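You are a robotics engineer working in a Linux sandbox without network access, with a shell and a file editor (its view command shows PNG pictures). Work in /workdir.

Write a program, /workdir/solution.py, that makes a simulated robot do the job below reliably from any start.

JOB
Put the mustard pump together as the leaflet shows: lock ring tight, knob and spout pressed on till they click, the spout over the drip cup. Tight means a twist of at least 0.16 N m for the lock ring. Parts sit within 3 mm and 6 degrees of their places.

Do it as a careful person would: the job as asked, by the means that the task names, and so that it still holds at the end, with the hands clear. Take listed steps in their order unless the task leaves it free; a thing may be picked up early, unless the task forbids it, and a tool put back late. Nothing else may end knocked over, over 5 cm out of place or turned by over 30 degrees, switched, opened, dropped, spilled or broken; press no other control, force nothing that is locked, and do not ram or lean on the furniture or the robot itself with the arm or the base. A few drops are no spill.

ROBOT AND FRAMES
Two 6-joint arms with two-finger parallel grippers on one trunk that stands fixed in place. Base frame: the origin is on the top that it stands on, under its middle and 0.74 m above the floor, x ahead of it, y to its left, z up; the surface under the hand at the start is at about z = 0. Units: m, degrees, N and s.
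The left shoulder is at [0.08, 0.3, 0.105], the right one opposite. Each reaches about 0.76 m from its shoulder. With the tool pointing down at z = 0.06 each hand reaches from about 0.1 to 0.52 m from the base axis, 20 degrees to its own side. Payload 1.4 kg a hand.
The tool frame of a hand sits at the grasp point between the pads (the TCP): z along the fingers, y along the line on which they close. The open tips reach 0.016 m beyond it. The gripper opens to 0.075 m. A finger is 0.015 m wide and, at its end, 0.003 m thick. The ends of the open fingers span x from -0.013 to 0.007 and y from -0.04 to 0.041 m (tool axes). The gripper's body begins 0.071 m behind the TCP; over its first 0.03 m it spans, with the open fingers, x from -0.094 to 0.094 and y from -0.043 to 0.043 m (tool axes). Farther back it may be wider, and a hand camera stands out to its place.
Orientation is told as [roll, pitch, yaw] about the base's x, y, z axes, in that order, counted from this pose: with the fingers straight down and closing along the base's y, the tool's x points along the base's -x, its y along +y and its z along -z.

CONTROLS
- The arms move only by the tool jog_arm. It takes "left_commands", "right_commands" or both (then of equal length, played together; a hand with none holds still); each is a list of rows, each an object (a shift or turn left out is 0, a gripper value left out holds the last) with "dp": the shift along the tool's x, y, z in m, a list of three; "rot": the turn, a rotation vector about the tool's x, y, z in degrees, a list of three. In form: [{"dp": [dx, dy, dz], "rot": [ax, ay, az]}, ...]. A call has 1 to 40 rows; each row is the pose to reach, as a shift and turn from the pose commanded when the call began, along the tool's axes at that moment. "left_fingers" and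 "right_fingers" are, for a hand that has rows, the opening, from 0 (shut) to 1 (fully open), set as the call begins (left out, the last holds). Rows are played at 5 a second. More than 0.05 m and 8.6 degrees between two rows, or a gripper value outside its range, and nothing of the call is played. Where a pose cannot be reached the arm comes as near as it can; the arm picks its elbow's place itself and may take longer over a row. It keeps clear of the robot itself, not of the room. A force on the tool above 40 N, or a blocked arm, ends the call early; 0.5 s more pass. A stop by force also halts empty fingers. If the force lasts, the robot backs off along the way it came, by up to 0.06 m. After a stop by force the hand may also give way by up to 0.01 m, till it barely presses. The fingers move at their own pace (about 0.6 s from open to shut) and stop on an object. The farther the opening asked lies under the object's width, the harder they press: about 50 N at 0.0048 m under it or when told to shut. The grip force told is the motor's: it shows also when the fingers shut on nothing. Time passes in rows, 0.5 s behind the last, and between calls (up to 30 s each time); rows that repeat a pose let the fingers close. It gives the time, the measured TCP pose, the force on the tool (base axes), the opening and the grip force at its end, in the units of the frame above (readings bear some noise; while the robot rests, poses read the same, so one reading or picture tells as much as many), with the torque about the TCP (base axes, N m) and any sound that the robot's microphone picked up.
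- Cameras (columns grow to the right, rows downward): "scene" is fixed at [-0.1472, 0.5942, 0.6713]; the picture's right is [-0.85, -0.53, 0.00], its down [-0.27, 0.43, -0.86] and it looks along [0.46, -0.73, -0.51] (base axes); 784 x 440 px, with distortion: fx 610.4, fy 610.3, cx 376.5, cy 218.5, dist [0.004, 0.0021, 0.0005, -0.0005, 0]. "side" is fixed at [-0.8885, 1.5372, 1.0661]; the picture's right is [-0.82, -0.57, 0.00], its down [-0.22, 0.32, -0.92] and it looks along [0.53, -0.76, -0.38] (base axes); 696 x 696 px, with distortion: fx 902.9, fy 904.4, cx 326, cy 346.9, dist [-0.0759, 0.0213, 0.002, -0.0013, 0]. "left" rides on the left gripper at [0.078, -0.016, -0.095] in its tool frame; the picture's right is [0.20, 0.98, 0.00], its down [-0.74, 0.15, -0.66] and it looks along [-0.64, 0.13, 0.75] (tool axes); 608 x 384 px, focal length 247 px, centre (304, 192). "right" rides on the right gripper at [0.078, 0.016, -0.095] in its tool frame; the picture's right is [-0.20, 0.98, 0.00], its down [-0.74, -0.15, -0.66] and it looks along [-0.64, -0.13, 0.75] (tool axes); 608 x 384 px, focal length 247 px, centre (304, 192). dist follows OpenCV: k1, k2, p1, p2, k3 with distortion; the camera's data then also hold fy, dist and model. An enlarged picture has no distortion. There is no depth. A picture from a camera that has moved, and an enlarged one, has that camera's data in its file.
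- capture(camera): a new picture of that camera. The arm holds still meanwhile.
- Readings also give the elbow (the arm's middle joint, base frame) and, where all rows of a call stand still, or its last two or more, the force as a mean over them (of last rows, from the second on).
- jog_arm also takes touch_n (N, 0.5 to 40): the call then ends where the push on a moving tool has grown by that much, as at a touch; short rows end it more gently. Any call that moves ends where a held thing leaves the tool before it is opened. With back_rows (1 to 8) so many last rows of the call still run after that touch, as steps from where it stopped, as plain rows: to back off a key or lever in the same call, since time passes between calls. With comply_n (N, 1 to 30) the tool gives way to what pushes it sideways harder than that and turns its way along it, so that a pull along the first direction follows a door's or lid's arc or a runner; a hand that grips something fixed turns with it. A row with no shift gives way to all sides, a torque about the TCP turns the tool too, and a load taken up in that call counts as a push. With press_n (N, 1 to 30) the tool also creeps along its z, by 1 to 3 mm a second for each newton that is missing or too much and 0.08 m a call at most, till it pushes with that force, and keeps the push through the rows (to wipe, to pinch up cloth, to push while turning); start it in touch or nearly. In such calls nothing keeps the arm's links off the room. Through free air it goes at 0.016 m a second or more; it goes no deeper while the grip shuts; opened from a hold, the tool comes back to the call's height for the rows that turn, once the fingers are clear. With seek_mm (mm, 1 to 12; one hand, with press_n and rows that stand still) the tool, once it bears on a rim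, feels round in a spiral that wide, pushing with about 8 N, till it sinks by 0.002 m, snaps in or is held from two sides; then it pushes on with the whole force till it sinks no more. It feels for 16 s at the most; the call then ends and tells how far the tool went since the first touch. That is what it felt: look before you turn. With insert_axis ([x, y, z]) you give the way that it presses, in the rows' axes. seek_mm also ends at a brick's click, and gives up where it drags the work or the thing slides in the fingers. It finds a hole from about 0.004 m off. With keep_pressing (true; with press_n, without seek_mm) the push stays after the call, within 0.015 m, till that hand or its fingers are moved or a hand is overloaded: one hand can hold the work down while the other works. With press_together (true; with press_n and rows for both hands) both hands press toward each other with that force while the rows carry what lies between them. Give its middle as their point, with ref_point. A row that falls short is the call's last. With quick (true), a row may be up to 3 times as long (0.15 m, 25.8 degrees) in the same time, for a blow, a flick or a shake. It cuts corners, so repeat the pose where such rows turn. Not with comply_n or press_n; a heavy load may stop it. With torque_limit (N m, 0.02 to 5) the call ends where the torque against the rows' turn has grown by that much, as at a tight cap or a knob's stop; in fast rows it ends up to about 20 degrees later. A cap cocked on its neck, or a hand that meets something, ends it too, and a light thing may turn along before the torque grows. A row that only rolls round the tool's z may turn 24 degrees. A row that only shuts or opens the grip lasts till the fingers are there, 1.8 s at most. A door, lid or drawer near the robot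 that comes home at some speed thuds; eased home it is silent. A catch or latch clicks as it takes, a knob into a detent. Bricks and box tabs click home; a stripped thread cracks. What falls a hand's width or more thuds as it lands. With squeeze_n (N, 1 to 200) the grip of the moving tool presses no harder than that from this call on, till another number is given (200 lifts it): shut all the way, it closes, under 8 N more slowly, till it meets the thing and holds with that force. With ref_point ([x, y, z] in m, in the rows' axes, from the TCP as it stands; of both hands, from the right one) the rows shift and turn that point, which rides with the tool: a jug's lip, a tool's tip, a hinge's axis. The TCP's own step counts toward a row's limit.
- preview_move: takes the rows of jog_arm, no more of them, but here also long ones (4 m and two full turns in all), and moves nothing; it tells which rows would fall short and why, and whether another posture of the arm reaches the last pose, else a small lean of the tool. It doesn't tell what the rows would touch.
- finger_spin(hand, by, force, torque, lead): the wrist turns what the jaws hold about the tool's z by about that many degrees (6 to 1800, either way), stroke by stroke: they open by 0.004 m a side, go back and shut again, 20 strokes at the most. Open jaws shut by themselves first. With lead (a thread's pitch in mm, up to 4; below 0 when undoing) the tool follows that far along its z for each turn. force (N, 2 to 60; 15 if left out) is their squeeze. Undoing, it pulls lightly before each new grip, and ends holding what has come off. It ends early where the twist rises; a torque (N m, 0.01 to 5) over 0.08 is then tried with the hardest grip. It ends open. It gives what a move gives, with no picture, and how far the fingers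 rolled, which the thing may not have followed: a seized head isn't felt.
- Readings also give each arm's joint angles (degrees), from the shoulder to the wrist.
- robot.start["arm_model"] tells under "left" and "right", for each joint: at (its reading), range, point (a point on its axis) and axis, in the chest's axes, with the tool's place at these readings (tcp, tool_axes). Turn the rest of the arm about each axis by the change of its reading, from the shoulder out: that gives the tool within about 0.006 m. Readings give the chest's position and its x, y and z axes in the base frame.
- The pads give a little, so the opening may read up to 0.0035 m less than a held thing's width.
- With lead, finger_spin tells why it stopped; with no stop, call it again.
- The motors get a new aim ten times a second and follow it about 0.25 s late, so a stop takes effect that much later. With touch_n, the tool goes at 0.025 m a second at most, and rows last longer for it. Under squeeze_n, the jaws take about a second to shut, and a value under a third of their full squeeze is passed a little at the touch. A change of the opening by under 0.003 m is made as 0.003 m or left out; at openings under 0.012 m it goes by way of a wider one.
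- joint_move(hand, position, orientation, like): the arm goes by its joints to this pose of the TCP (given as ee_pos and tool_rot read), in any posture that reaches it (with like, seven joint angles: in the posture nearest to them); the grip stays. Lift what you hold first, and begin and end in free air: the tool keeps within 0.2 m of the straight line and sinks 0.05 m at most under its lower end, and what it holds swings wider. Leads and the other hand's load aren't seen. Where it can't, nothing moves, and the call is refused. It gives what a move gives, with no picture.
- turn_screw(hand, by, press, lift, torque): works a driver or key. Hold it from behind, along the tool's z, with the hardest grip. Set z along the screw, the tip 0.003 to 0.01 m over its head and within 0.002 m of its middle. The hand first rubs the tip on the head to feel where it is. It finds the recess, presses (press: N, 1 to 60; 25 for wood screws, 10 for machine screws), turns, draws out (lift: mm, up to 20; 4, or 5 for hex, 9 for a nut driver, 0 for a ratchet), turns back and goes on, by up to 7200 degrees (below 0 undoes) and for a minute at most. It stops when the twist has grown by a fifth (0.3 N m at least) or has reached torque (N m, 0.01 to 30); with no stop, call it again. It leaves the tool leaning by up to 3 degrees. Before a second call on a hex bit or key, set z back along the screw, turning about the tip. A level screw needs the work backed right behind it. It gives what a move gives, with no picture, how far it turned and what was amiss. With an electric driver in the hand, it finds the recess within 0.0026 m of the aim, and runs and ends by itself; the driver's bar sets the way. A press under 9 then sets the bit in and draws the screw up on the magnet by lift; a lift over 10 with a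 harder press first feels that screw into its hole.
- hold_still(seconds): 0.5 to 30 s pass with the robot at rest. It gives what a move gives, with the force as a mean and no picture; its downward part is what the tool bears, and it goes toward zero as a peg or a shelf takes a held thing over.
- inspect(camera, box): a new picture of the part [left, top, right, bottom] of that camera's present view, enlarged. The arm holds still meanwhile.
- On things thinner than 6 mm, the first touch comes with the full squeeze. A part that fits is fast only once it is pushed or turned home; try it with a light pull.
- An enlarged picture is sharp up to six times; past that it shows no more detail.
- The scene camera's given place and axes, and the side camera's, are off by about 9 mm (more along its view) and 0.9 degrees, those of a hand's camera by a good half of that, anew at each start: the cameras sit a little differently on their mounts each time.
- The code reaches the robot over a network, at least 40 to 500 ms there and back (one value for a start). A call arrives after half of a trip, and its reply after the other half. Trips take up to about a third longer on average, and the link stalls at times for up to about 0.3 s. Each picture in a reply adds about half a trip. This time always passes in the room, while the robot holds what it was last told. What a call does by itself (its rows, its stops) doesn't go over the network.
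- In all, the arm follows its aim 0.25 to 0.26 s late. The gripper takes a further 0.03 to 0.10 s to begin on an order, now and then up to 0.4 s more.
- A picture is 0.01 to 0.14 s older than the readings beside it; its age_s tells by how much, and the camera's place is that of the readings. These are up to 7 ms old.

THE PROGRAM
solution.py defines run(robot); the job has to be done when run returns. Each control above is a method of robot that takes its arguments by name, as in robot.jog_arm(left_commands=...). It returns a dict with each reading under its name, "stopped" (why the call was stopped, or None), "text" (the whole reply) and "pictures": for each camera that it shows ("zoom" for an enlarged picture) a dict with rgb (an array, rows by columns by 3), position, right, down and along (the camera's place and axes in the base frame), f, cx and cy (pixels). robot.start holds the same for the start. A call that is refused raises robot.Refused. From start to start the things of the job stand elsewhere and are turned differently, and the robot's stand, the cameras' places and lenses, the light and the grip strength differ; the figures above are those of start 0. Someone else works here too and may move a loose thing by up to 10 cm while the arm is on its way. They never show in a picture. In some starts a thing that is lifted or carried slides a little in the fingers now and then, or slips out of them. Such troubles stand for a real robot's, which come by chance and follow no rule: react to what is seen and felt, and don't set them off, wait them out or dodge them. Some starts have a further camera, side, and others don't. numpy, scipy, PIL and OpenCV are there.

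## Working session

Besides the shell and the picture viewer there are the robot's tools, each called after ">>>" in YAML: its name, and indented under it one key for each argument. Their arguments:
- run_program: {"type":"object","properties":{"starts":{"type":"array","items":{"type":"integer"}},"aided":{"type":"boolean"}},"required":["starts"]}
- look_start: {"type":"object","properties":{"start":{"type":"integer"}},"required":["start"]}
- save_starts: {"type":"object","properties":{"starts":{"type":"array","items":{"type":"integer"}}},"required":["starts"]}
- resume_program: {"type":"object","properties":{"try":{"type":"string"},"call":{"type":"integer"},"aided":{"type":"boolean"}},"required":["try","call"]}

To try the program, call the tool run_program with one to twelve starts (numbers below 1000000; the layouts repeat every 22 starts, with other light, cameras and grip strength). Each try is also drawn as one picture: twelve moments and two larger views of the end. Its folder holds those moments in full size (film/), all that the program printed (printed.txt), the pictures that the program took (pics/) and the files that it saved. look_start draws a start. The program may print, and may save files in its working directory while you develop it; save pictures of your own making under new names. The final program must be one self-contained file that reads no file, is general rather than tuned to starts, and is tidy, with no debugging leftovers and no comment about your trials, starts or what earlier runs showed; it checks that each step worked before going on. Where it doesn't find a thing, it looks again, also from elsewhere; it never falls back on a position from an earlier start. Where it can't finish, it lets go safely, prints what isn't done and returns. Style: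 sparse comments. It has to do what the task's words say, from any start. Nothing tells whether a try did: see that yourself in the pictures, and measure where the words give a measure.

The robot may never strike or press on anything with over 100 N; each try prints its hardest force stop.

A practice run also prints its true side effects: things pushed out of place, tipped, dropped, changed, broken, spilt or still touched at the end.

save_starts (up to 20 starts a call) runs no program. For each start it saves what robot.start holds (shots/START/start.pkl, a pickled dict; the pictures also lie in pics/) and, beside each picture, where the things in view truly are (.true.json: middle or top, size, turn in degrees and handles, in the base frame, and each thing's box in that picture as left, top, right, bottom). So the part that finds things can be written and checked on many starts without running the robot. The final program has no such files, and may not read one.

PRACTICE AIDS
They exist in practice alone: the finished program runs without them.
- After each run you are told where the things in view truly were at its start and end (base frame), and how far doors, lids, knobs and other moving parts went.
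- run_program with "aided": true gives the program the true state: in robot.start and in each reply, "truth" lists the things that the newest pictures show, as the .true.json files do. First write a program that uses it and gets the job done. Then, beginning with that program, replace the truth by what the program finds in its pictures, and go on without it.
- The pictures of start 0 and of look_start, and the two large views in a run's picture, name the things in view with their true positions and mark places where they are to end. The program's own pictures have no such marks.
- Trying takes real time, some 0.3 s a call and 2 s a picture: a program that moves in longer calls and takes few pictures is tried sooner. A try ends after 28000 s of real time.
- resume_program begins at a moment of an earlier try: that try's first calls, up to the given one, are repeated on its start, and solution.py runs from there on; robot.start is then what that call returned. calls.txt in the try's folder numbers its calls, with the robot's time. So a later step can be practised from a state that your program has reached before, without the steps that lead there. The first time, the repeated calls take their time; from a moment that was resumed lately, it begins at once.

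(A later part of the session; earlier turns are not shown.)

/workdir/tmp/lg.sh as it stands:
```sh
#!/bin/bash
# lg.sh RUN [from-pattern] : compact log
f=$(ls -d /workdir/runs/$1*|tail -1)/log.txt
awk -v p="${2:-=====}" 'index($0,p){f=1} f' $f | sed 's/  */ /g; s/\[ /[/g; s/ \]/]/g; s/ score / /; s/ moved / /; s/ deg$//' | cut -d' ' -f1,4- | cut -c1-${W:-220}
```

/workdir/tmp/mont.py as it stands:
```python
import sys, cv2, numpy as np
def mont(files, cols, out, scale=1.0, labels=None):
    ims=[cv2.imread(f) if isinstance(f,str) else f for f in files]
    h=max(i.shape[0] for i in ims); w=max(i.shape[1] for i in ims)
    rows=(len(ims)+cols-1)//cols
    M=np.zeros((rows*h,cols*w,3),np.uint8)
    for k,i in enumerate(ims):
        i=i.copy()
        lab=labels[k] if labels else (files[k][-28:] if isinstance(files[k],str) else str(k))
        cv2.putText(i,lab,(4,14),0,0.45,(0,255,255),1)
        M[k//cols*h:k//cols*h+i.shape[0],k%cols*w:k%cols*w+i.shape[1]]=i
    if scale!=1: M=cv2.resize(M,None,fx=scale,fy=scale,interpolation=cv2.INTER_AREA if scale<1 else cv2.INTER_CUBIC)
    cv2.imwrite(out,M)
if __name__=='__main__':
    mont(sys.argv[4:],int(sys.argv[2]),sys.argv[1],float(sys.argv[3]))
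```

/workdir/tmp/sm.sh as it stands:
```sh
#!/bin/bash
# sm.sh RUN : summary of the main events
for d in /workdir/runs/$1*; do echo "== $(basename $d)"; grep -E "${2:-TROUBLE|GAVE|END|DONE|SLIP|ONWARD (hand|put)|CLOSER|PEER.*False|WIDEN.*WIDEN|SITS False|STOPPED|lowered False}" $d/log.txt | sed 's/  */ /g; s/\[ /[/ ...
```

>>> run_program:
  starts: [17,10,4,11]
  aided: true

```text
start 17: the program ran to its end; ended at 2181 s after 1085 calls; force stops 0; side effects: none; picture: runs/035_start17/film.png
truly, at the start (base frame, m): drip cup middle [0.511, -0.218, 0.028], turned -55.0 degrees; pump lid middle [0.48, 0.145, 0.026], turned 91.0 degrees; pump barrel middle [0.161, 0.091, 0.018], turned 69.0 degrees; valve ball middle [0.29, -0.27, 0.03], turned 90.0 degrees; pump spring middle [0.39, -0.03, 0.057], turned -90.0 degrees; pump plunger middle [0.565, -0.101, 0.035], turned -128.0 degrees; lock ring middle [0.323, -0.484, 0.012], turned 34.0 degrees; pump knob middle [0.483, -0.36, 0.028], turned -63.0 degrees; pump spout middle [0.41, -0.277, 0.021], turned 26.0 degrees; red napkin middle [0.481, 0.326, 0.018], its own corners [[0.499, 0.319, 0.008], [0.533, 0.245, 0.01], [0.459, 0.211, 0.001], [0.379, 0.428, 0.001]], 33% lying open; mustard well middle [0.34, -0.155, 0.077], turned -90.0 degrees; clothes peg middle [0.26, 0.295, 0.006], turned -90.0 degrees; blue drying board middle [0.375, -0.155, 0.019], turned -90.0 degrees; blue peg tin middle [0.27, 0.39, 0.015], turned -90.0 degrees; pump leaflet middle [0.664, -0.188, 0.133], turned -89.0 degrees; green fry carton middle [0.37, 0.59, 0.012], turned -90.0 degrees
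truly, at the end (base frame, m): drip cup middle [0.27, -0.155, 0.04], turned -176.0 degrees; pump lid middle [0.375, -0.156, 0.151], turned -90.0 degrees; pump barrel middle [0.393, -0.155, 0.112], turned -7.0 degrees; valve ball middle [0.393, -0.155, 0.061], turned -108.0 degrees; pump spring middle [0.392, -0.156, 0.104], turned -92.0 degrees; pump plunger middle [0.393, -0.155, 0.189], turned -117.0 degrees; lock ring middle [0.393, -0.156, 0.169], turned 87.0 degrees; pump knob middle [0.393, -0.155, 0.232], turned -34.0 degrees; pump spout middle [0.302, -0.155, 0.19], turned -91.0 degrees; yellow t-shirt middle [0.341, -0.632, 0.032], its own corners (two of the hem, then the upper outer ends) [[0.345, -0.711, 0.001], [0.337, -0.639, 0.001], [0.439, -0.583, 0.001], [0.264, -0.687, 0.001]], the middle of its top edge [0.363, -0.548, 0.005], 21% lying open; green fry carton middle [0.37, 0.59, 0.012], turned -90.0 degrees; pizza box lid flap middle [0.285, 0.675, 0.002], turned to 0.0 degrees (shut 90.0, open 0.0); red fry carton middle [0.21, 0.59, 0.012], turned -90.0 degrees; pizza box left lid wing middle [0.393, 0.785, 0.002], turned to 0.0 degrees (shut 90.0, open 0.0); blue peg tin middle [0.27, 0.39, 0.015], turned -90.0 degrees; pizza box lid middle [0.285, 0.788, 0.002], turned to 0.0 degrees (shut 90.0, open 0.0)
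truly, parts that move: pizza box lid flap turns from 90 (shut) to 0 (open) degrees: 0 at the start, 0 to 0 on the way, 0 at the end; pizza box left lid wing turns from 90 (shut) to 0 (open) degrees: 0 at the start, 0 to 0 on the way, 0 at the end; pizza box lid turns from 90 (shut) to 0 (open) degrees: 0 at the start, 0 to 0 on the way, 0 at the end
left []

start 10: the program ran to its end; ended at 1073 s after 499 calls; force stops 0; side effects: none; picture: runs/035_start10/film.png
truly, at the start (base frame, m): drip cup middle [0.403, -0.399, 0.028], turned -108.0 degrees; pump lid middle [0.38, 0.051, 0.029], turned -85.0 degrees; pump barrel middle [0.088, -0.065, 0.018], turned -84.0 degrees; valve ball middle [0.24, -0.32, 0.03], turned 90.0 degrees; pump spring middle [0.34, -0.08, 0.057], turned -90.0 degrees; pump plunger middle [0.459, -0.566, 0.01], turned -6.0 degrees; lock ring middle [0.268, -0.514, 0.021], turned 149.0 degrees; pump knob middle [0.467, -0.334, 0.028], turned 104.0 degrees; pump spout middle [0.333, -0.325, 0.021], turned 103.0 degrees; red napkin middle [0.431, 0.276, 0.018], its own corners [[0.449, 0.269, 0.008], [0.483, 0.195, 0.01], [0.409, 0.161, 0.001], [0.329, 0.378, 0.001]], 33% lying open; mustard well middle [0.29, -0.205, 0.077], turned -90.0 degrees; blue drying board middle [0.325, -0.205, 0.019], turned -90.0 degrees; blue peg tin middle [0.22, 0.34, 0.015], turned -90.0 degrees; pump leaflet middle [0.61, -0.205, 0.133], turned -90.0 degrees; clothes peg middle [0.21, 0.245, 0.006], turned -90.0 degrees; green fry carton middle [0.32, 0.54, 0.012], turned -90.0 degrees
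truly, at the end (base frame, m): drip cup middle [0.22, -0.205, 0.04], turned 105.0 degrees; pump lid middle [0.326, -0.205, 0.151], turned -90.0 degrees; pump barrel middle [0.344, -0.205, 0.112], turned 14.0 degrees; valve ball middle [0.344, -0.205, 0.061], turned 60.0 degrees; pump spring middle [0.345, -0.205, 0.104], turned -88.0 degrees; pump plunger middle [0.344, -0.205, 0.189], turned -163.0 degrees; lock ring middle [0.344, -0.205, 0.169], turned -166.0 degrees; pump knob middle [0.344, -0.205, 0.233], turned 122.0 degrees; pump spout middle [0.253, -0.204, 0.19], turned -92.0 degrees; green fry carton middle [0.32, 0.54, 0.012], turned -90.0 degrees; yellow t-shirt middle [0.291, -0.682, 0.032], its own corners (two of the hem, then the upper outer ends) [[0.295, -0.761, 0.001], [0.287, -0.689, 0.001], [0.389, -0.633, 0.001], [0.214, -0.737, 0.001]], the middle of its top edge [0.313, -0.598, 0.005], 21% lying open; red fry carton middle [0.16, 0.54, 0.012], turned -90.0 degrees; blue peg tin middle [0.22, 0.34, 0.015], turned -90.0 degrees; red napkin middle [0.431, 0.276, 0.018], its own corners [[0.449, 0.269, 0.008], [0.483, 0.195, 0.01], [0.409, 0.161, 0.001], [0.329, 0.378, 0.001]], 33% lying open; box leaflet middle [0.569, 0.89, 0.133], turned -90.0 degrees; mustard well middle [0.29, -0.205, 0.077], turned -90.0 degrees
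truly, parts that move: pizza box left lid wing turns from 90 (shut) to 0 (open) degrees: 0 at the start, 0 to 0 on the way, 0 at the end; pizza box lid flap turns from 90 (shut) to 0 (open) degrees: 0 at the start, 0 to 0 on the way, 0 at the end; pizza box lid turns from 90 (shut) to 0 (open) degrees: 0 at the start, 0 to 0 on the way, 0 at the end; pizza box left back ear turns from 90 (shut) to 0 (open) degrees: 0 at the start, 0 to 0 on the way, 0 at the end
left []

start 4: the program ran to its end; ended at 1255 s after 592 calls; force stops 0; side effects: none; picture: runs/035_start4/film.png
truly, at the start (base frame, m): drip cup middle [0.307, -0.457, 0.028], turned 60.0 degrees; pump lid middle [0.311, 0.02, 0.029], turned 90.0 degrees; pump barrel middle [0.178, -0.083, 0.076], turned 45.0 degrees; valve ball middle [0.24, -0.32, 0.03], turned 90.0 degrees; pump spring middle [0.34, -0.08, 0.057], turned -90.0 degrees; pump plunger middle [0.462, -0.361, 0.052], turned 38.0 degrees; lock ring middle [0.232, -0.462, 0.024], turned 103.0 degrees; pump knob middle [0.381, -0.589, 0.016], turned -144.0 degrees; pump spout middle [0.316, -0.314, 0.021], turned -76.0 degrees; red napkin middle [0.431, 0.276, 0.018], its own corners [[0.449, 0.269, 0.008], [0.483, 0.195, 0.01], [0.409, 0.161, 0.001], [0.329, 0.378, 0.001]], 33% lying open; yellow t-shirt middle [0.291, -0.682, 0.032], its own corners (two of the hem, then the upper outer ends) [[0.295, -0.761, 0.001], [0.287, -0.689, 0.001], [0.389, -0.633, 0.001], [0.214, -0.737, 0.001]], the middle of its top edge [0.313, -0.598, 0.005], 21% lying open; blue peg tin middle [0.22, 0.34, 0.015], turned -90.0 degrees; clothes peg middle [0.21, 0.245, 0.006], turned -90.0 degrees; green fry carton middle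 [0.32, 0.54, 0.012], turned -90.0 degrees; red fry carton middle [0.16, 0.54, 0.012], turned -90.0 degrees; mustard well middle [0.29, -0.205, 0.077], turned -90.0 degrees
truly, at the end (base frame, m): drip cup middle [0.221, -0.204, 0.04], turned -54.0 degrees; pump lid middle [0.325, -0.205, 0.151], turned -91.0 degrees; pump barrel middle [0.343, -0.205, 0.112], turned 3.0 degrees; valve ball middle [0.342, -0.205, 0.061], turned 59.0 degrees; pump spring middle [0.343, -0.204, 0.104], turned -86.0 degrees; pump plunger middle [0.343, -0.205, 0.189], turned 68.0 degrees; lock ring middle [0.343, -0.205, 0.169], turned 148.0 degrees; pump knob middle [0.343, -0.205, 0.232], turned -91.0 degrees; pump spout middle [0.253, -0.204, 0.19], turned -91.0 degrees; yellow t-shirt middle [0.291, -0.682, 0.032], its own corners (two of the hem, then the upper outer ends) [[0.295, -0.761, 0.001], [0.287, -0.689, 0.001], [0.389, -0.633, 0.001], [0.214, -0.737, 0.001]], the middle of its top edge [0.313, -0.598, 0.005], 21% lying open; green fry carton middle [0.32, 0.54, 0.012], turned -90.0 degrees; pizza box left lid wing middle [0.343, 0.735, 0.002], turned to 0.0 degrees (shut 90.0, open 0.0); pizza box lid flap middle [0.235, 0.625, 0.002], turned to 0.0 degrees (shut 90.0, open 0.0); pizza box lid middle [0.235, 0.738, 0.002], turned to 0.0 degrees (shut 90.0, open 0.0); red fry carton middle [0.16, 0.54, 0.012], turned -90.0 degrees; blue peg tin middle [0.22, 0.34, 0.015], turned -90.0 degrees
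truly, parts that move: pizza box left lid wing turns from 90 (shut) to 0 (open) degrees: 0 at the start, 0 to 0 on the way, 0 at the end; pizza box lid flap turns from 90 (shut) to 0 (open) degrees: 0 at the start, 0 to 0 on the way, 0 at the end; pizza box lid turns from 90 (shut) to 0 (open) degrees: 0 at the start, 0 to 0 on the way, 0 at the end; pizza box left back ear turns from 90 (shut) to 0 (open) degrees: 0 at the start, 0 to 0 on the way, 0 at the end
left []

start 11: the program ran to its end; ended at 1143 s after 495 calls; force stops 0; side effects: none; picture: runs/035_start11/film.png
truly, at the start (base frame, m): drip cup middle [0.369, -0.346, 0.028], turned -22.0 degrees; pump lid middle [0.458, 0.055, 0.029], turned -99.0 degrees; pump barrel middle [0.297, -0.036, 0.076], turned -107.0 degrees; valve ball middle [0.29, -0.32, 0.03], turned 90.0 degrees; pump spring middle [0.39, -0.08, 0.057], turned -90.0 degrees; pump plunger middle [0.503, -0.055, 0.052], turned -145.0 degrees; lock ring middle [0.217, -0.352, 0.021], turned -81.0 degrees; pump knob middle [0.503, -0.364, 0.028], turned -71.0 degrees; pump spout middle [0.528, -0.179, 0.016], turned 11.0 degrees; red napkin middle [0.481, 0.276, 0.018], its own corners [[0.499, 0.269, 0.008], [0.533, 0.195, 0.01], [0.459, 0.161, 0.001], [0.379, 0.378, 0.001]], 33% lying open; blue peg tin middle [0.27, 0.34, 0.015], turned -90.0 degrees; clothes peg middle [0.26, 0.245, 0.006], turned -90.0 degrees; mustard well middle [0.34, -0.206, 0.077], turned -90.0 degrees; blue drying board middle [0.375, -0.205, 0.019], turned -90.0 degrees; green fry carton middle [0.37, 0.54, 0.012], turned -90.0 degrees; yellow t-shirt middle [0.341, -0.682, 0.032], its own corners (two of the hem, then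 the upper outer ends) [[0.345, -0.761, 0.001], [0.337, -0.689, 0.001], [0.439, -0.633, 0.001], [0.264, -0.737, 0.001]], the middle of its top edge [0.363, -0.598, 0.005], 21% lying open
truly, at the end (base frame, m): drip cup middle [0.271, -0.206, 0.04], turned -3.0 degrees; pump lid middle [0.375, -0.205, 0.151], turned -89.0 degrees; pump barrel middle [0.393, -0.204, 0.112], turned -147.0 degrees; valve ball middle [0.393, -0.204, 0.061], turned -152.0 degrees; pump spring middle [0.392, -0.204, 0.104], turned -99.0 degrees; pump plunger middle [0.393, -0.205, 0.189], turned -156.0 degrees; lock ring middle [0.216, -0.352, 0.021], turned -80.0 degrees; pump knob middle [0.503, -0.364, 0.028], turned -71.0 degrees; pump spout middle [0.528, -0.179, 0.016], turned 11.0 degrees; green fry carton middle [0.37, 0.54, 0.012], turned -90.0 degrees; pizza box lid flap middle [0.285, 0.625, 0.002], turned to 0.0 degrees (shut 90.0, open 0.0); red fry carton middle [0.21, 0.54, 0.012], turned -90.0 degrees; blue peg tin middle [0.27, 0.34, 0.015], turned -90.0 degrees; yellow t-shirt middle [0.341, -0.682, 0.032], its own corners (two of the hem, then the upper outer ends) [[0.345, -0.761, 0.001], [0.337, -0.689, 0.001], [0.439, -0.633, 0.001], [0.264, -0.737, 0.001]], the middle of its top edge [0.363, -0.598, 0.005], 21% lying open; red napkin middle [0.481, 0.276, 0.018], its own corners [[0.499, 0.269, 0.008], [0.533, 0.195, 0.01], [0.459, 0.161, 0.001], [0.379, 0.378, 0.001]], 33% lying open; box leaflet middle [0.619, 0.89, 0.133], turned -90.0 degrees
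truly, parts that move: pizza box lid flap turns from 90 (shut) to 0 (open) degrees: 0 at the start, 0 to 0 on the way, 0 at the end; pizza box left lid wing turns from 90 (shut) to 0 (open) degrees: 0 at the start, 0 to 0 on the way, 0 at the end; pizza box lid turns from 90 (shut) to 0 (open) degrees: 0 at the start, 0 to 0 on the way, 0 at the end; pizza box left back ear turns from 90 (shut) to 0 (open) degrees: 0 at the start, 0 to 0 on the way, 0 at the end
Gave up: row 6 steps farther than a row can; nothing moved
left ['lock ring', 'knob', 'spout']
```

```bash
cd /workdir; W=130 tmp/sm.sh 035 "TROUBLE|GAVE|SLIP|ONWARD (hand|put)|CLOSER|PEER.*False|SITS False|STOPPED.*(left the|block|force)|lowered False|=====" | sed 's/ well \[.*//' | awk '/=====/{printf "%s %s; ", $1,$3; f=1; next} {if(f)print ""; f=0; print}'
```

```text
== 035_start10
#40 CLOSER spout True
#40 drip; #79 lid; #113 barrel; 
#125 ONWARD hand_over 4.6
#171 ball; #205 spring; #237 plunger; 
#252 ONWARD hand_over 6.2
#290 lock; #392 knob; 
#414 SLIP [1.18 .14 -1.14]
#437 spout; 
#450 ONWARD hand_over 8.4
#499 t1073 c97
== 035_start11
#34 CLOSER lock ring False
#37 CLOSER lock ring False
#46 CLOSER lock ring False
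#55 CLOSER drip cup True
#64 CLOSER plunger True
#73 CLOSER spout True
#88 drip; #117 lid; #145 barrel; #187 ball; #215 spring; #253 plunger; #290 lock; 
#305 TROUBLE Failed the hand does not get to the lock ring truth [.217, -.352, .021] yaw -81.0 tilt 22
#312 TROUBLE Failed the right arm fell short truth [.216, -.352, .021] yaw -80.0 tilt 21
#319 TROUBLE Failed the right arm fell short truth [.216, -.352, .021] yaw -80.0 tilt 21
#329 TROUBLE Failed the right arm fell short truth [.216, -.352, .021] yaw -80.0 tilt 21
#344 TROUBLE Failed the right arm fell short truth [.216, -.352, .021] yaw -80.0 tilt 21
#354 TROUBLE Failed the right arm fell short truth [.216, -.352, .021] yaw -80.0 tilt 21
#364 TROUBLE Failed the right arm fell short truth [.216, -.352, .021] yaw -80.0 tilt 21
#377 TROUBLE Failed the right arm fell short truth [.216, -.352, .021] yaw -80.0 tilt 21
#402 TROUBLE Failed the lock ring is not where it was truth [.216, -.352, .021] yaw -80.0 tilt 21
#408 TROUBLE Failed the right arm fell short truth [.216, -.352, .021] yaw -80.0 tilt 21
#423 TROUBLE Failed the right arm fell short truth [.216, -.352, .021] yaw -80.0 tilt 21
#438 TROUBLE Failed the right arm fell short truth [.216, -.352, .021] yaw -80.0 tilt 21
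#473 TROUBLE Failed the hand does not get to the lock ring truth [.216, -.352, .021] yaw -80.0 tilt 21
#480 TROUBLE Failed the right arm fell short truth [.216, -.352, .021] yaw -80.0 tilt 21
#488 TROUBLE Failed the right arm fell short truth [.216, -.352, .021] yaw -80.0 tilt 21
#489 GAVE UP row 6 steps farther than a row can; nothing moved
#492 STOPPED stopped in row 9 (right hand): the arm was blocked (forearm on something outside); the commanded pose is now the meas
#492 t1143 c109
== 035_start17
#39 CLOSER lid True
#48 CLOSER spout True
#48 drip; #88 lid; 
#99 ONWARD put_down 5.3
#156 barrel; 
#180 SLIP [.43 -.37 12.78]
#185 SLIP [.21 .3 -9.31]
#211 ball; #245 spring; #292 plunger; #328 lock; 
#344 SLIP [-.98 -.21 -5.73]
#491 TROUBLE Failed the lock ring is not down and tight truth [.393, -.155, .169] yaw 90.0 tilt 0
#668 TROUBLE Failed the lock ring is not down and tight truth [.392, -.155, .169] yaw 89.0 tilt 0
#847 TROUBLE Failed the lock ring is not down and tight truth [.392, -.156, .169] yaw 87.0 tilt 0
#976 knob; #1018 spout; 
#1031 ONWARD hand_over 9.6
#1085 t2180 c107
== 035_start4
#30 drip; #67 lid; 
#79 STOPPED stopped in row 14 (right hand): the held thing left the tool; the commanded pose is now the measured one
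#79 TROUBLE Stopped the right arm was stopped: stopped in row 14 (right hand): the held thing left the tool; the commanded pose is
#137 barrel; 
#154 SLIP [-.23 -1.15 -2.65]
#178 ball; #214 spring; #252 plunger; #289 lock; #411 knob; 
#426 SLIP [.74 -5.43 -7.5]
#426 ONWARD hand_over 9.2
#452 SLIP [.32 -2.03 1.21]
#480 STOPPED stopped in row 20 (left hand): the arm was blocked; the commanded pose is now the measured one
#486 SITS False aside .6 h .6
#522 spout; 
#534 ONWARD hand_over 10.4
#581 STOPPED stopped in row 4 (left hand): the arm was blocked; the commanded pose is now the measured one
#592 t1255 c109
```

```bash
cd /workdir; W=200 tmp/lg.sh 035_start11 | awk '{n=substr($1,2)+0} (n>=290 && n<=320) || (n>=486)'; echo; W=160 tmp/lg.sh 035_start17 | awk '{n=substr($1,2)+0} (n>=425 && n<=470) || (n>=955 && n<=976)' | grep -v "obs\|settle"; echo;  W=160 tmp/lg.sh 035_start4 | awk '{n=substr($1,2)+0} (n>=470 && n<=486) || (n>=510 && n<=522) || (n>=570 && n<=586)' | grep -v "obs\|settle"
```

```text
#290 obs r:lid 0.76/158 0.9 | r:arrel 0.79/117 0.6 | l:lid 0.67/233 0.5 | l:arrel 0.87/91 0.2 | s:well 0.78/34 1.1 | s:lid 0.70/274 0.1 | s:arrel 0.87/89 0.2 | r:unger 0.79/91 1.5 | l:unger 0.74/84 0.
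#290 SITS True aside 0.7 h -0.4
#290 DONE plunger [17.9 -0.2 136.4] yaw -10.0 lean 0.2 truth [0.393, -0.205, 0.189] yaw -156.0 tilt 0 well [0.34, -0.206] -90.0
#290 SAVED s_plunger
#290 ===== lock ring
#290 GRASP lock ring right 0 tilt 12 [214.8 -354.5 8.4] yaw 73.9 lean 17.7
#291 travel r [-20 -27 134 65 81 -45] [1.18 -0.29 -0.29]
#295 obs r:well 0.62/176 0.7 | r:board 0.76/280 0.4 | r:well 0.62/174 0.2 | WIDEN | r: ring 0.78/121 1.3 | s: ring 0.75/112 3.4
#295 settle r [3.44 -0.26 8.91]
#298 obs r: ring 0.82/138 2.1
#298 settle r [-13.19 -5.45 23.49]
#301 obs r: ring 0.87/137 0.6
#301 settle r [-12.9 -5.31 22.95]
#304 obs r: ring 0.87/137 0.2
#304 settle r [-12.87 -5.16 22.63]
#305 obs r: ring 0.85/137 0.2
#305 TROUBLE Failed the hand does not get to the lock ring truth [0.217, -0.352, 0.021] yaw -81.0 tilt 22 well [0.34, -0.206] -90.0
#309 grip r 71.6 0.2
#310 glide r z 88.7 [30.95 10.24 -37.86] F [-2.4, 0.5, -4.3] T [-0.01, -0.09, 0.04]
#311 obs r: ring 0.88/137 1.5
#311 GRASP lock ring right 0 tilt 20 [222.9 -352.5 9.7] yaw 75.2 lean 21.9
#312 TROUBLE Failed the right arm fell short truth [0.216, -0.352, 0.021] yaw -80.0 tilt 21 well [0.34, -0.206] -90.0
#316 grip r 70.9 0.1
#317 glide r z 76.7 [31.84 3.36 -33.08] F [2.5, -1.2, 1.4] T [0.02, 0.04, 0.1]
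#318 obs r: ring 0.89/61 4.0
#318 GRASP lock ring right 0 tilt 23 [221.3 -352.2 10.5] yaw 75.2 lean 21.7
#319 TROUBLE Failed the right arm fell short truth [0.216, -0.352, 0.021] yaw -80.0 tilt 21 well [0.34, -0.206] -90.0
#488 TROUBLE Failed the right arm fell short truth [0.216, -0.352, 0.021] yaw -80.0 tilt 21 well [0.34, -0.206] -90.0
#489 GAVE UP row 6 steps farther than a row can; nothing moved
#492 STOPPED stopped in row 9 (right hand): the arm was blocked (forearm on something outside); the commanded pose is now the measured one
#492 END ['lock ring', 'knob', 'spout']

#425 grip r 67.5 0.1
#429 grip r 55.0 15.9
#430 STOPPED stopped in row 26 (right hand): the torque grew by the amount asked; the commanded pose is now the measured one
#431 glide r z 174.5 [-0.03 0.61 0.09] F [-1.0, -2.8, 0.7] T [0.09, 0.02, 0.2]
#432 glide r z 174.5 [-0.03 0.61 0.07] F [0.1, -2.3, 0.0] T [0.09, 0.03, 0.23]
#433 glide r z 174.5 [0.09 0.6 0.06] F [-0.3, -1.5, 0.3] T [0.09, 0.08, 0.28]
#434 glide r z 174.5 [0.31 0.49 0.02] F [0.9, -2.3, 0.2] T [0.03, 0.04, 0.26]
#435 glide r z 174.5 [0.44 0.36 -0.01] F [0.1, -2.3, -0.1] T [-0.01, 0.07, 0.34]
#437 grip r 66.9 0.0
#442 grip r 55.4 14.1
#443 STOPPED stopped in row 3 (right hand): the torque grew by the amount asked; the commanded pose is now the measured one
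#444 glide r z 172.6 [-1.5 0.8 -0.27] F [-1.6, -1.0, -0.4] T [0.08, -0.07, 0.12]
#445 glide r z 172.6 [-1.08 0.67 -0.28] F [1.3, -1.0, -0.2] T [0.04, 0.14, 0.17]
#446 glide r z 172.6 [-1.16 1.16 -0.33] F [3.2, -0.6, 1.4] T [-0.01, 0.08, 0.16]
#447 glide r z 172.6 [-0.72 1.44 -0.39] F [-1.5, 0.6, -0.1] T [0.07, 0.02, 0.09]
#448 glide r z 172.6 [-0.37 2.23 -0.37] F [-1.1, 0.9, 0.4] T [0.12, 0.05, 0.12]
#450 grip r 67.2 0.0
#455 grip r 55.4 15.6
#456 STOPPED stopped in row 3 (right hand): the torque grew by the amount asked; the commanded pose is now the measured one
#457 glide r z 169.9 [-1.29 0.83 0.02] F [-1.5, -0.5, -0.6] T [0.07, -0.19, 0.04]
#458 glide r z 169.9 [-0.84 0.43 -0.07] F [-1.5, -0.3, 0.2] T [0.1, -0.01, 0.14]
#459 glide r z 169.9 [-0.79 0.84 -0.16] F [-1.0, -0.5, 0.6] T [0.02, 0.04, 0.19]
#460 glide r z 169.9 [-0.61 1.84 -0.29] F [-1.5, 0.0, -0.5] T [0.06, -0.11, 0.2]
#461 glide r z 169.9 [-0.3 2.35 -0.08] F [0.0, -0.1, 0.5] T [0.07, 0.1, 0.17]
#463 grip r 66.6 0.1
#468 grip r 55.4 14.7
#469 STOPPED stopped in row 4 (right hand): the torque grew by the amount asked; the commanded pose is now the measured one
#470 glide r z 171.8 [-0.45 0.76 0.03] F [1.4, -0.7, 0.5] T [0.08, -0.07, 0.2]
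#955 glide r z 171.4 [-0.57 0.4 -0.19] F [-2.7, 0.4, -0.6] T [0.01, 0.09, 0.26]
#956 glide r z 171.4 [-0.79 1.02 -0.16] F [2.2, -0.5, 0.6] T [-0.01, 0.13, 0.28]
#957 glide r z 171.4 [-0.68 1.71 -0.25] F [-1.2, -1.2, 0.5] T [0.03, -0.14, 0.38]
#958 glide r z 171.4 [-0.15 1.69 -0.26] F [-3.6, 1.0, 0.5] T [0.04, 0.02, 0.29]
#960 grip r 67.2 0.0
#965 grip r 55.4 16.0
#966 STOPPED stopped in row 3 (right hand): the torque grew by the amount asked; the commanded pose is now the measured one
#967 glide r z 171.1 [-0.85 0.39 0.21] F [-1.8, 0.6, -0.7] T [0.06, -0.14, 0.07]
#968 glide r z 171.1 [-0.77 0.28 0.1] F [-2.1, 0.2, 0.0] T [0.06, 0.09, 0.27]
#969 glide r z 171.1 [-0.38 1.2 0.26] F [0.5, -1.3, 0.3] T [0.01, 0.13, 0.31]
#970 glide r z 171.1 [-0.26 1.68 0.17] F [-0.3, -1.2, 0.8] T [0.01, 0.03, 0.4]
#972 grip r 67.5 0.1
#974 glide r z 208.6 [-1.71 -0.98 1.88] F [-1.8, 0.7, 0.1] T [-0.06, -0.02, -0.06]
#976 DONE lock ring [19.2 0.8 144.8] yaw -0.0 lean 0.5 truth [0.392, -0.156, 0.169] yaw 86.0 tilt 0 well [0.34, -0.155] -90.0
#976 SAVED s_lockring
#976 ===== knob
#976 GRASP knob right 0 tilt 37 [489.8 -358.0 10.7] yaw 0.5 lean 0.5

#472 lower aside 1.8 h 17.9 end 0.0
#473 glide l z 240.9 [-0.44 -0.87 1.9] F [3.0, -4.2, 2.1] T [0.03, -0.03, -0.01]
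#474 glide l z 231.9 [-0.27 -2.32 8.66] F [2.6, -4.5, 4.3] T [0.07, 0.05, 0.05]
#474 lowered True aside 2.8 h 4.8
#475 glide l z 240.6 [0.08 -1.09 -1.2] F [-0.5, -1.6, 3.8] T [0.06, -0.05, 0.02]
#476 glide l z 239.4 [0.21 -1.2 -0.98] F [1.4, -1.9, 9.3] T [0.14, 0.04, 0.06]
#477 glide l z 238.4 [0.61 -1.77 -1.24] F [-4.2, 4.4, 7.9] T [0.1, 0.09, 0.03]
#478 glide l z 237.2 [0.49 -2.17 -0.69] F [-2.4, 3.0, 12.4] T [0.15, 0.07, 0.0]
#479 glide l z 236.5 [1.57 -3.71 -0.86] F [-1.6, 4.0, 15.7] T [0.28, 0.05, -0.03]
#480 STOPPED stopped in row 20 (left hand): the arm was blocked; the commanded pose is now the measured one
#482 grip l 53.2 0.0
#483 glide l z 257.3 [1.54 -1.31 -5.38] F [1.1, -1.8, -0.2] T [-0.03, -0.02, 0.02]
#486 SITS False aside 0.6 h 0.6
#486 GRASP knob right 0 tilt 37 [353.6 -209.0 216.2] yaw 116.3 lean 0.5
#510 glide r z 242.5 [0.14 -0.52 -0.22] F [-1.0, 1.3, 2.8] T [0.0, 0.04, -0.1]
#511 glide r z 242.3 [0.43 -0.83 -0.95] F [-2.7, 1.7, 4.6] T [0.01, 0.01, -0.02]
#512 glide r z 241.4 [0.44 -0.63 -0.41] F [-1.8, -0.9, 9.7] T [-0.03, 0.13, 0.0]
#513 glide r z 241.0 [1.06 -0.12 -1.63] F [-3.2, -1.1, 12.0] T [-0.01, 0.11, 0.0]
#514 glide r z 239.3 [1.57 -0.03 -2.09] F [-4.7, -0.2, 15.3] T [-0.07, 0.13, -0.03]
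#515 SOUND heard snap
#515 glide r z 237.3 [1.29 0.59 -1.4] F [-4.4, -1.4, 20.6] T [-0.06, 0.24, -0.04]
#516 glide r z 235.8 [-1.94 -0.51 5.35] F [-2.9, -1.1, -1.2] T [0.0, 0.05, -0.02]
#518 grip r 53.4 0.0
#519 glide r z 279.9 [0.17 -0.12 1.62] F [-2.5, 1.5, -1.9] T [0.02, -0.03, -0.08]
#522 SITS True aside 0.5 h 0.3
#522 DONE knob [18.8 1.2 204.1] yaw 120.2 lean 0.2 truth [0.343, -0.205, 0.233] yaw -91.0 tilt 0 well [0.29, -0.205] -90.0
#522 SAVED s_knob
#522 ===== spout
#522 GRASP spout right 3 tilt 5 [286.8 -285.4 23.7] yaw -167.1 lean 95.3
#573 lower aside 1.0 h 18.1 end 0.0
#574 glide l z 197.2 [0.22 -1.14 7.64] F [-1.2, 0.9, 1.8] T [0.03, 0.05, 0.05]
#576 glide l z 186.2 [-0.83 -1.61 7.49] F [-1.1, 0.2, 1.9] T [0.03, 0.03, 0.0]
#576 lowered True aside 2.3 h 3.3
#577 glide l z 193.7 [-0.3 -0.74 -1.34] F [-1.3, 3.3, 5.1] T [0.12, 0.06, 0.09]
#578 glide l z 192.3 [-0.38 0.28 -1.4] F [-2.6, 3.0, 7.4] T [0.1, 0.03, 0.1]
#579 glide l z 190.9 [-0.9 -0.6 -1.19] F [-3.4, 3.4, 10.6] T [0.16, 0.02, 0.11]
#580 glide l z 189.8 [-1.03 0.2 -1.47] F [-1.2, 1.1, 12.1] T [0.13, 0.03, 0.08]
#581 STOPPED stopped in row 4 (left hand): the arm was blocked; the commanded pose is now the measured one
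#581 SOUND heard snap
#583 grip l 23.7 0.1
#584 glide l z 186.5 [0.02 0.9 -9.13] F [-1.0, -0.3, -0.7] T [0.05, 0.06, 0.06]
```

```bash
cd /workdir; W=220 tmp/lg.sh 035_start17 | awk '{n=substr($1,2)+0} (n>=156 && n<=211)' | grep -v "settle\|travel" | head -32; for r in 033_start7 035_start10 035_start4; do W=160 tmp/lg.sh $r | grep -A4 "torque grew" | grep -o "T \[.*" | tr '\n' ' '; echo; done;  rm tmp/m.jpg; python3 tmp/mont.py tmp/m.jpg 3 0.8 $(ls runs/035_start17/o1[78]*_barrel*| tail -9)
```

```text
#156 obs l:well 0.65/237 0.2 | s:well 0.90/26 0.2 | r:lid 0.63/308 1.0 | l:lid 0.76/276 0.7 | s:lid 1.00/23 0.2
#156 SITS True aside 0.9 h -0.9
#156 DONE lid [0.2 0.6 121.2] yaw 0.3 lean 0.1 truth [0.375, -0.154, 0.151] yaw -90.0 tilt 0 well [0.34, -0.155] -90.0
#156 SAVED s_lid
#156 ===== barrel
#156 GRASP barrel right 0 tilt 22 [220.5 67.0 15.1] yaw -113.2 lean 87.0
#162 obs r:arrel 0.82/124 5.6 | s:arrel 0.47/24 2.9
#165 obs r:arrel 0.58/128 1.5
#168 obs r:arrel 0.53/133 1.3
#171 obs r:arrel 0.59/133 0.4
#173 obs r:arrel 0.65/133 0.3
#173 grip r 40.6 53.2
#174 glide r z 72.5 [1.19 2.62 1.92] F [-1.4, 3.6, -0.7] T [0.0, 0.02, 0.03]
#175 obs r:arrel 0.57/103 1.1
#175 SAVED s_held175
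#175 ONWARD place 2.6
#180 obs l:lid 0.75/265 0.4 | s:well 0.97/37 0.3 | s:lid 0.70/102 0.5
#180 SLIP [0.43 -0.37 12.78]
#183 obs r:arrel 0.54/116 0.5 | l:arrel 0.59/169 11.3 | s:arrel 0.76/98 2.5
#185 obs l:lid 0.72/266 0.2
#185 SLIP [0.21 0.3 -9.31]
#188 obs r:arrel 0.64/106 0.3 | l:arrel 0.59/166 3.6
#193 obs l:lid 0.72/266 0.1 | r:arrel 0.64/106 0.4 | l:arrel 0.61/169 2.9
#195 obs l:lid 0.71/266 0.1 | r:arrel 0.61/106 0.3 | l:arrel 0.62/169 0.8
#195 lower aside 0.4 h 126.7 end 8.0
#196 glide r z 280.4 [-1.27 0.11 3.7] F [1.7, -0.5, 1.8] T [-0.04, 0.04, 0.03]
#197 glide r z 268.1 [-1. -0.84 3.96] F [-0.4, -0.3, -0.3] T [-0.02, 0.0, -0.01]
#199 glide r z 251.3 [-0.74 -0.7 3.21] F [-0.8, -0.5, -1.3] T [-0.02, 0.01, -0.02]
#200 glide r z 238.6 [-0.95 -0.29 4.31] F [0.4, -0.4, 1.0] T [-0.03, 0.07, -0.03]
#202 glide r z 220.7 [-0.49 -0. 3.81] F [1.3, 1.3, 1.6] T [-0.07, 0.02, -0.01]
#203 glide r z 208.6 [0.54 -0.37 -2.92] F [2.0, 1.9, -0.5] T [0.01, -0.04, -0.04]
#204 glide r z 189.7 [0.16 0.36 -0.5] F [-0.2, -0.1, -0.1] T [-0.01, -0.01, 0.05]
T [0.12, -0.02, 0.17] T [0.06, 0.14, 0.28] T [0.03, 0.11, 0.34] T [0.08, 0.02, 0.42] 
T [0.13, -0.12, 0.24] T [0.15, 0.0, 0.28] T [0.14, -0.04, 0.46] 
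T [0.18, 0.07, 0.23] T [0.23, 0.1, 0.24] T [0.12, 0.05, 0.21] T [0.15, 0.07, 0.34] 
```

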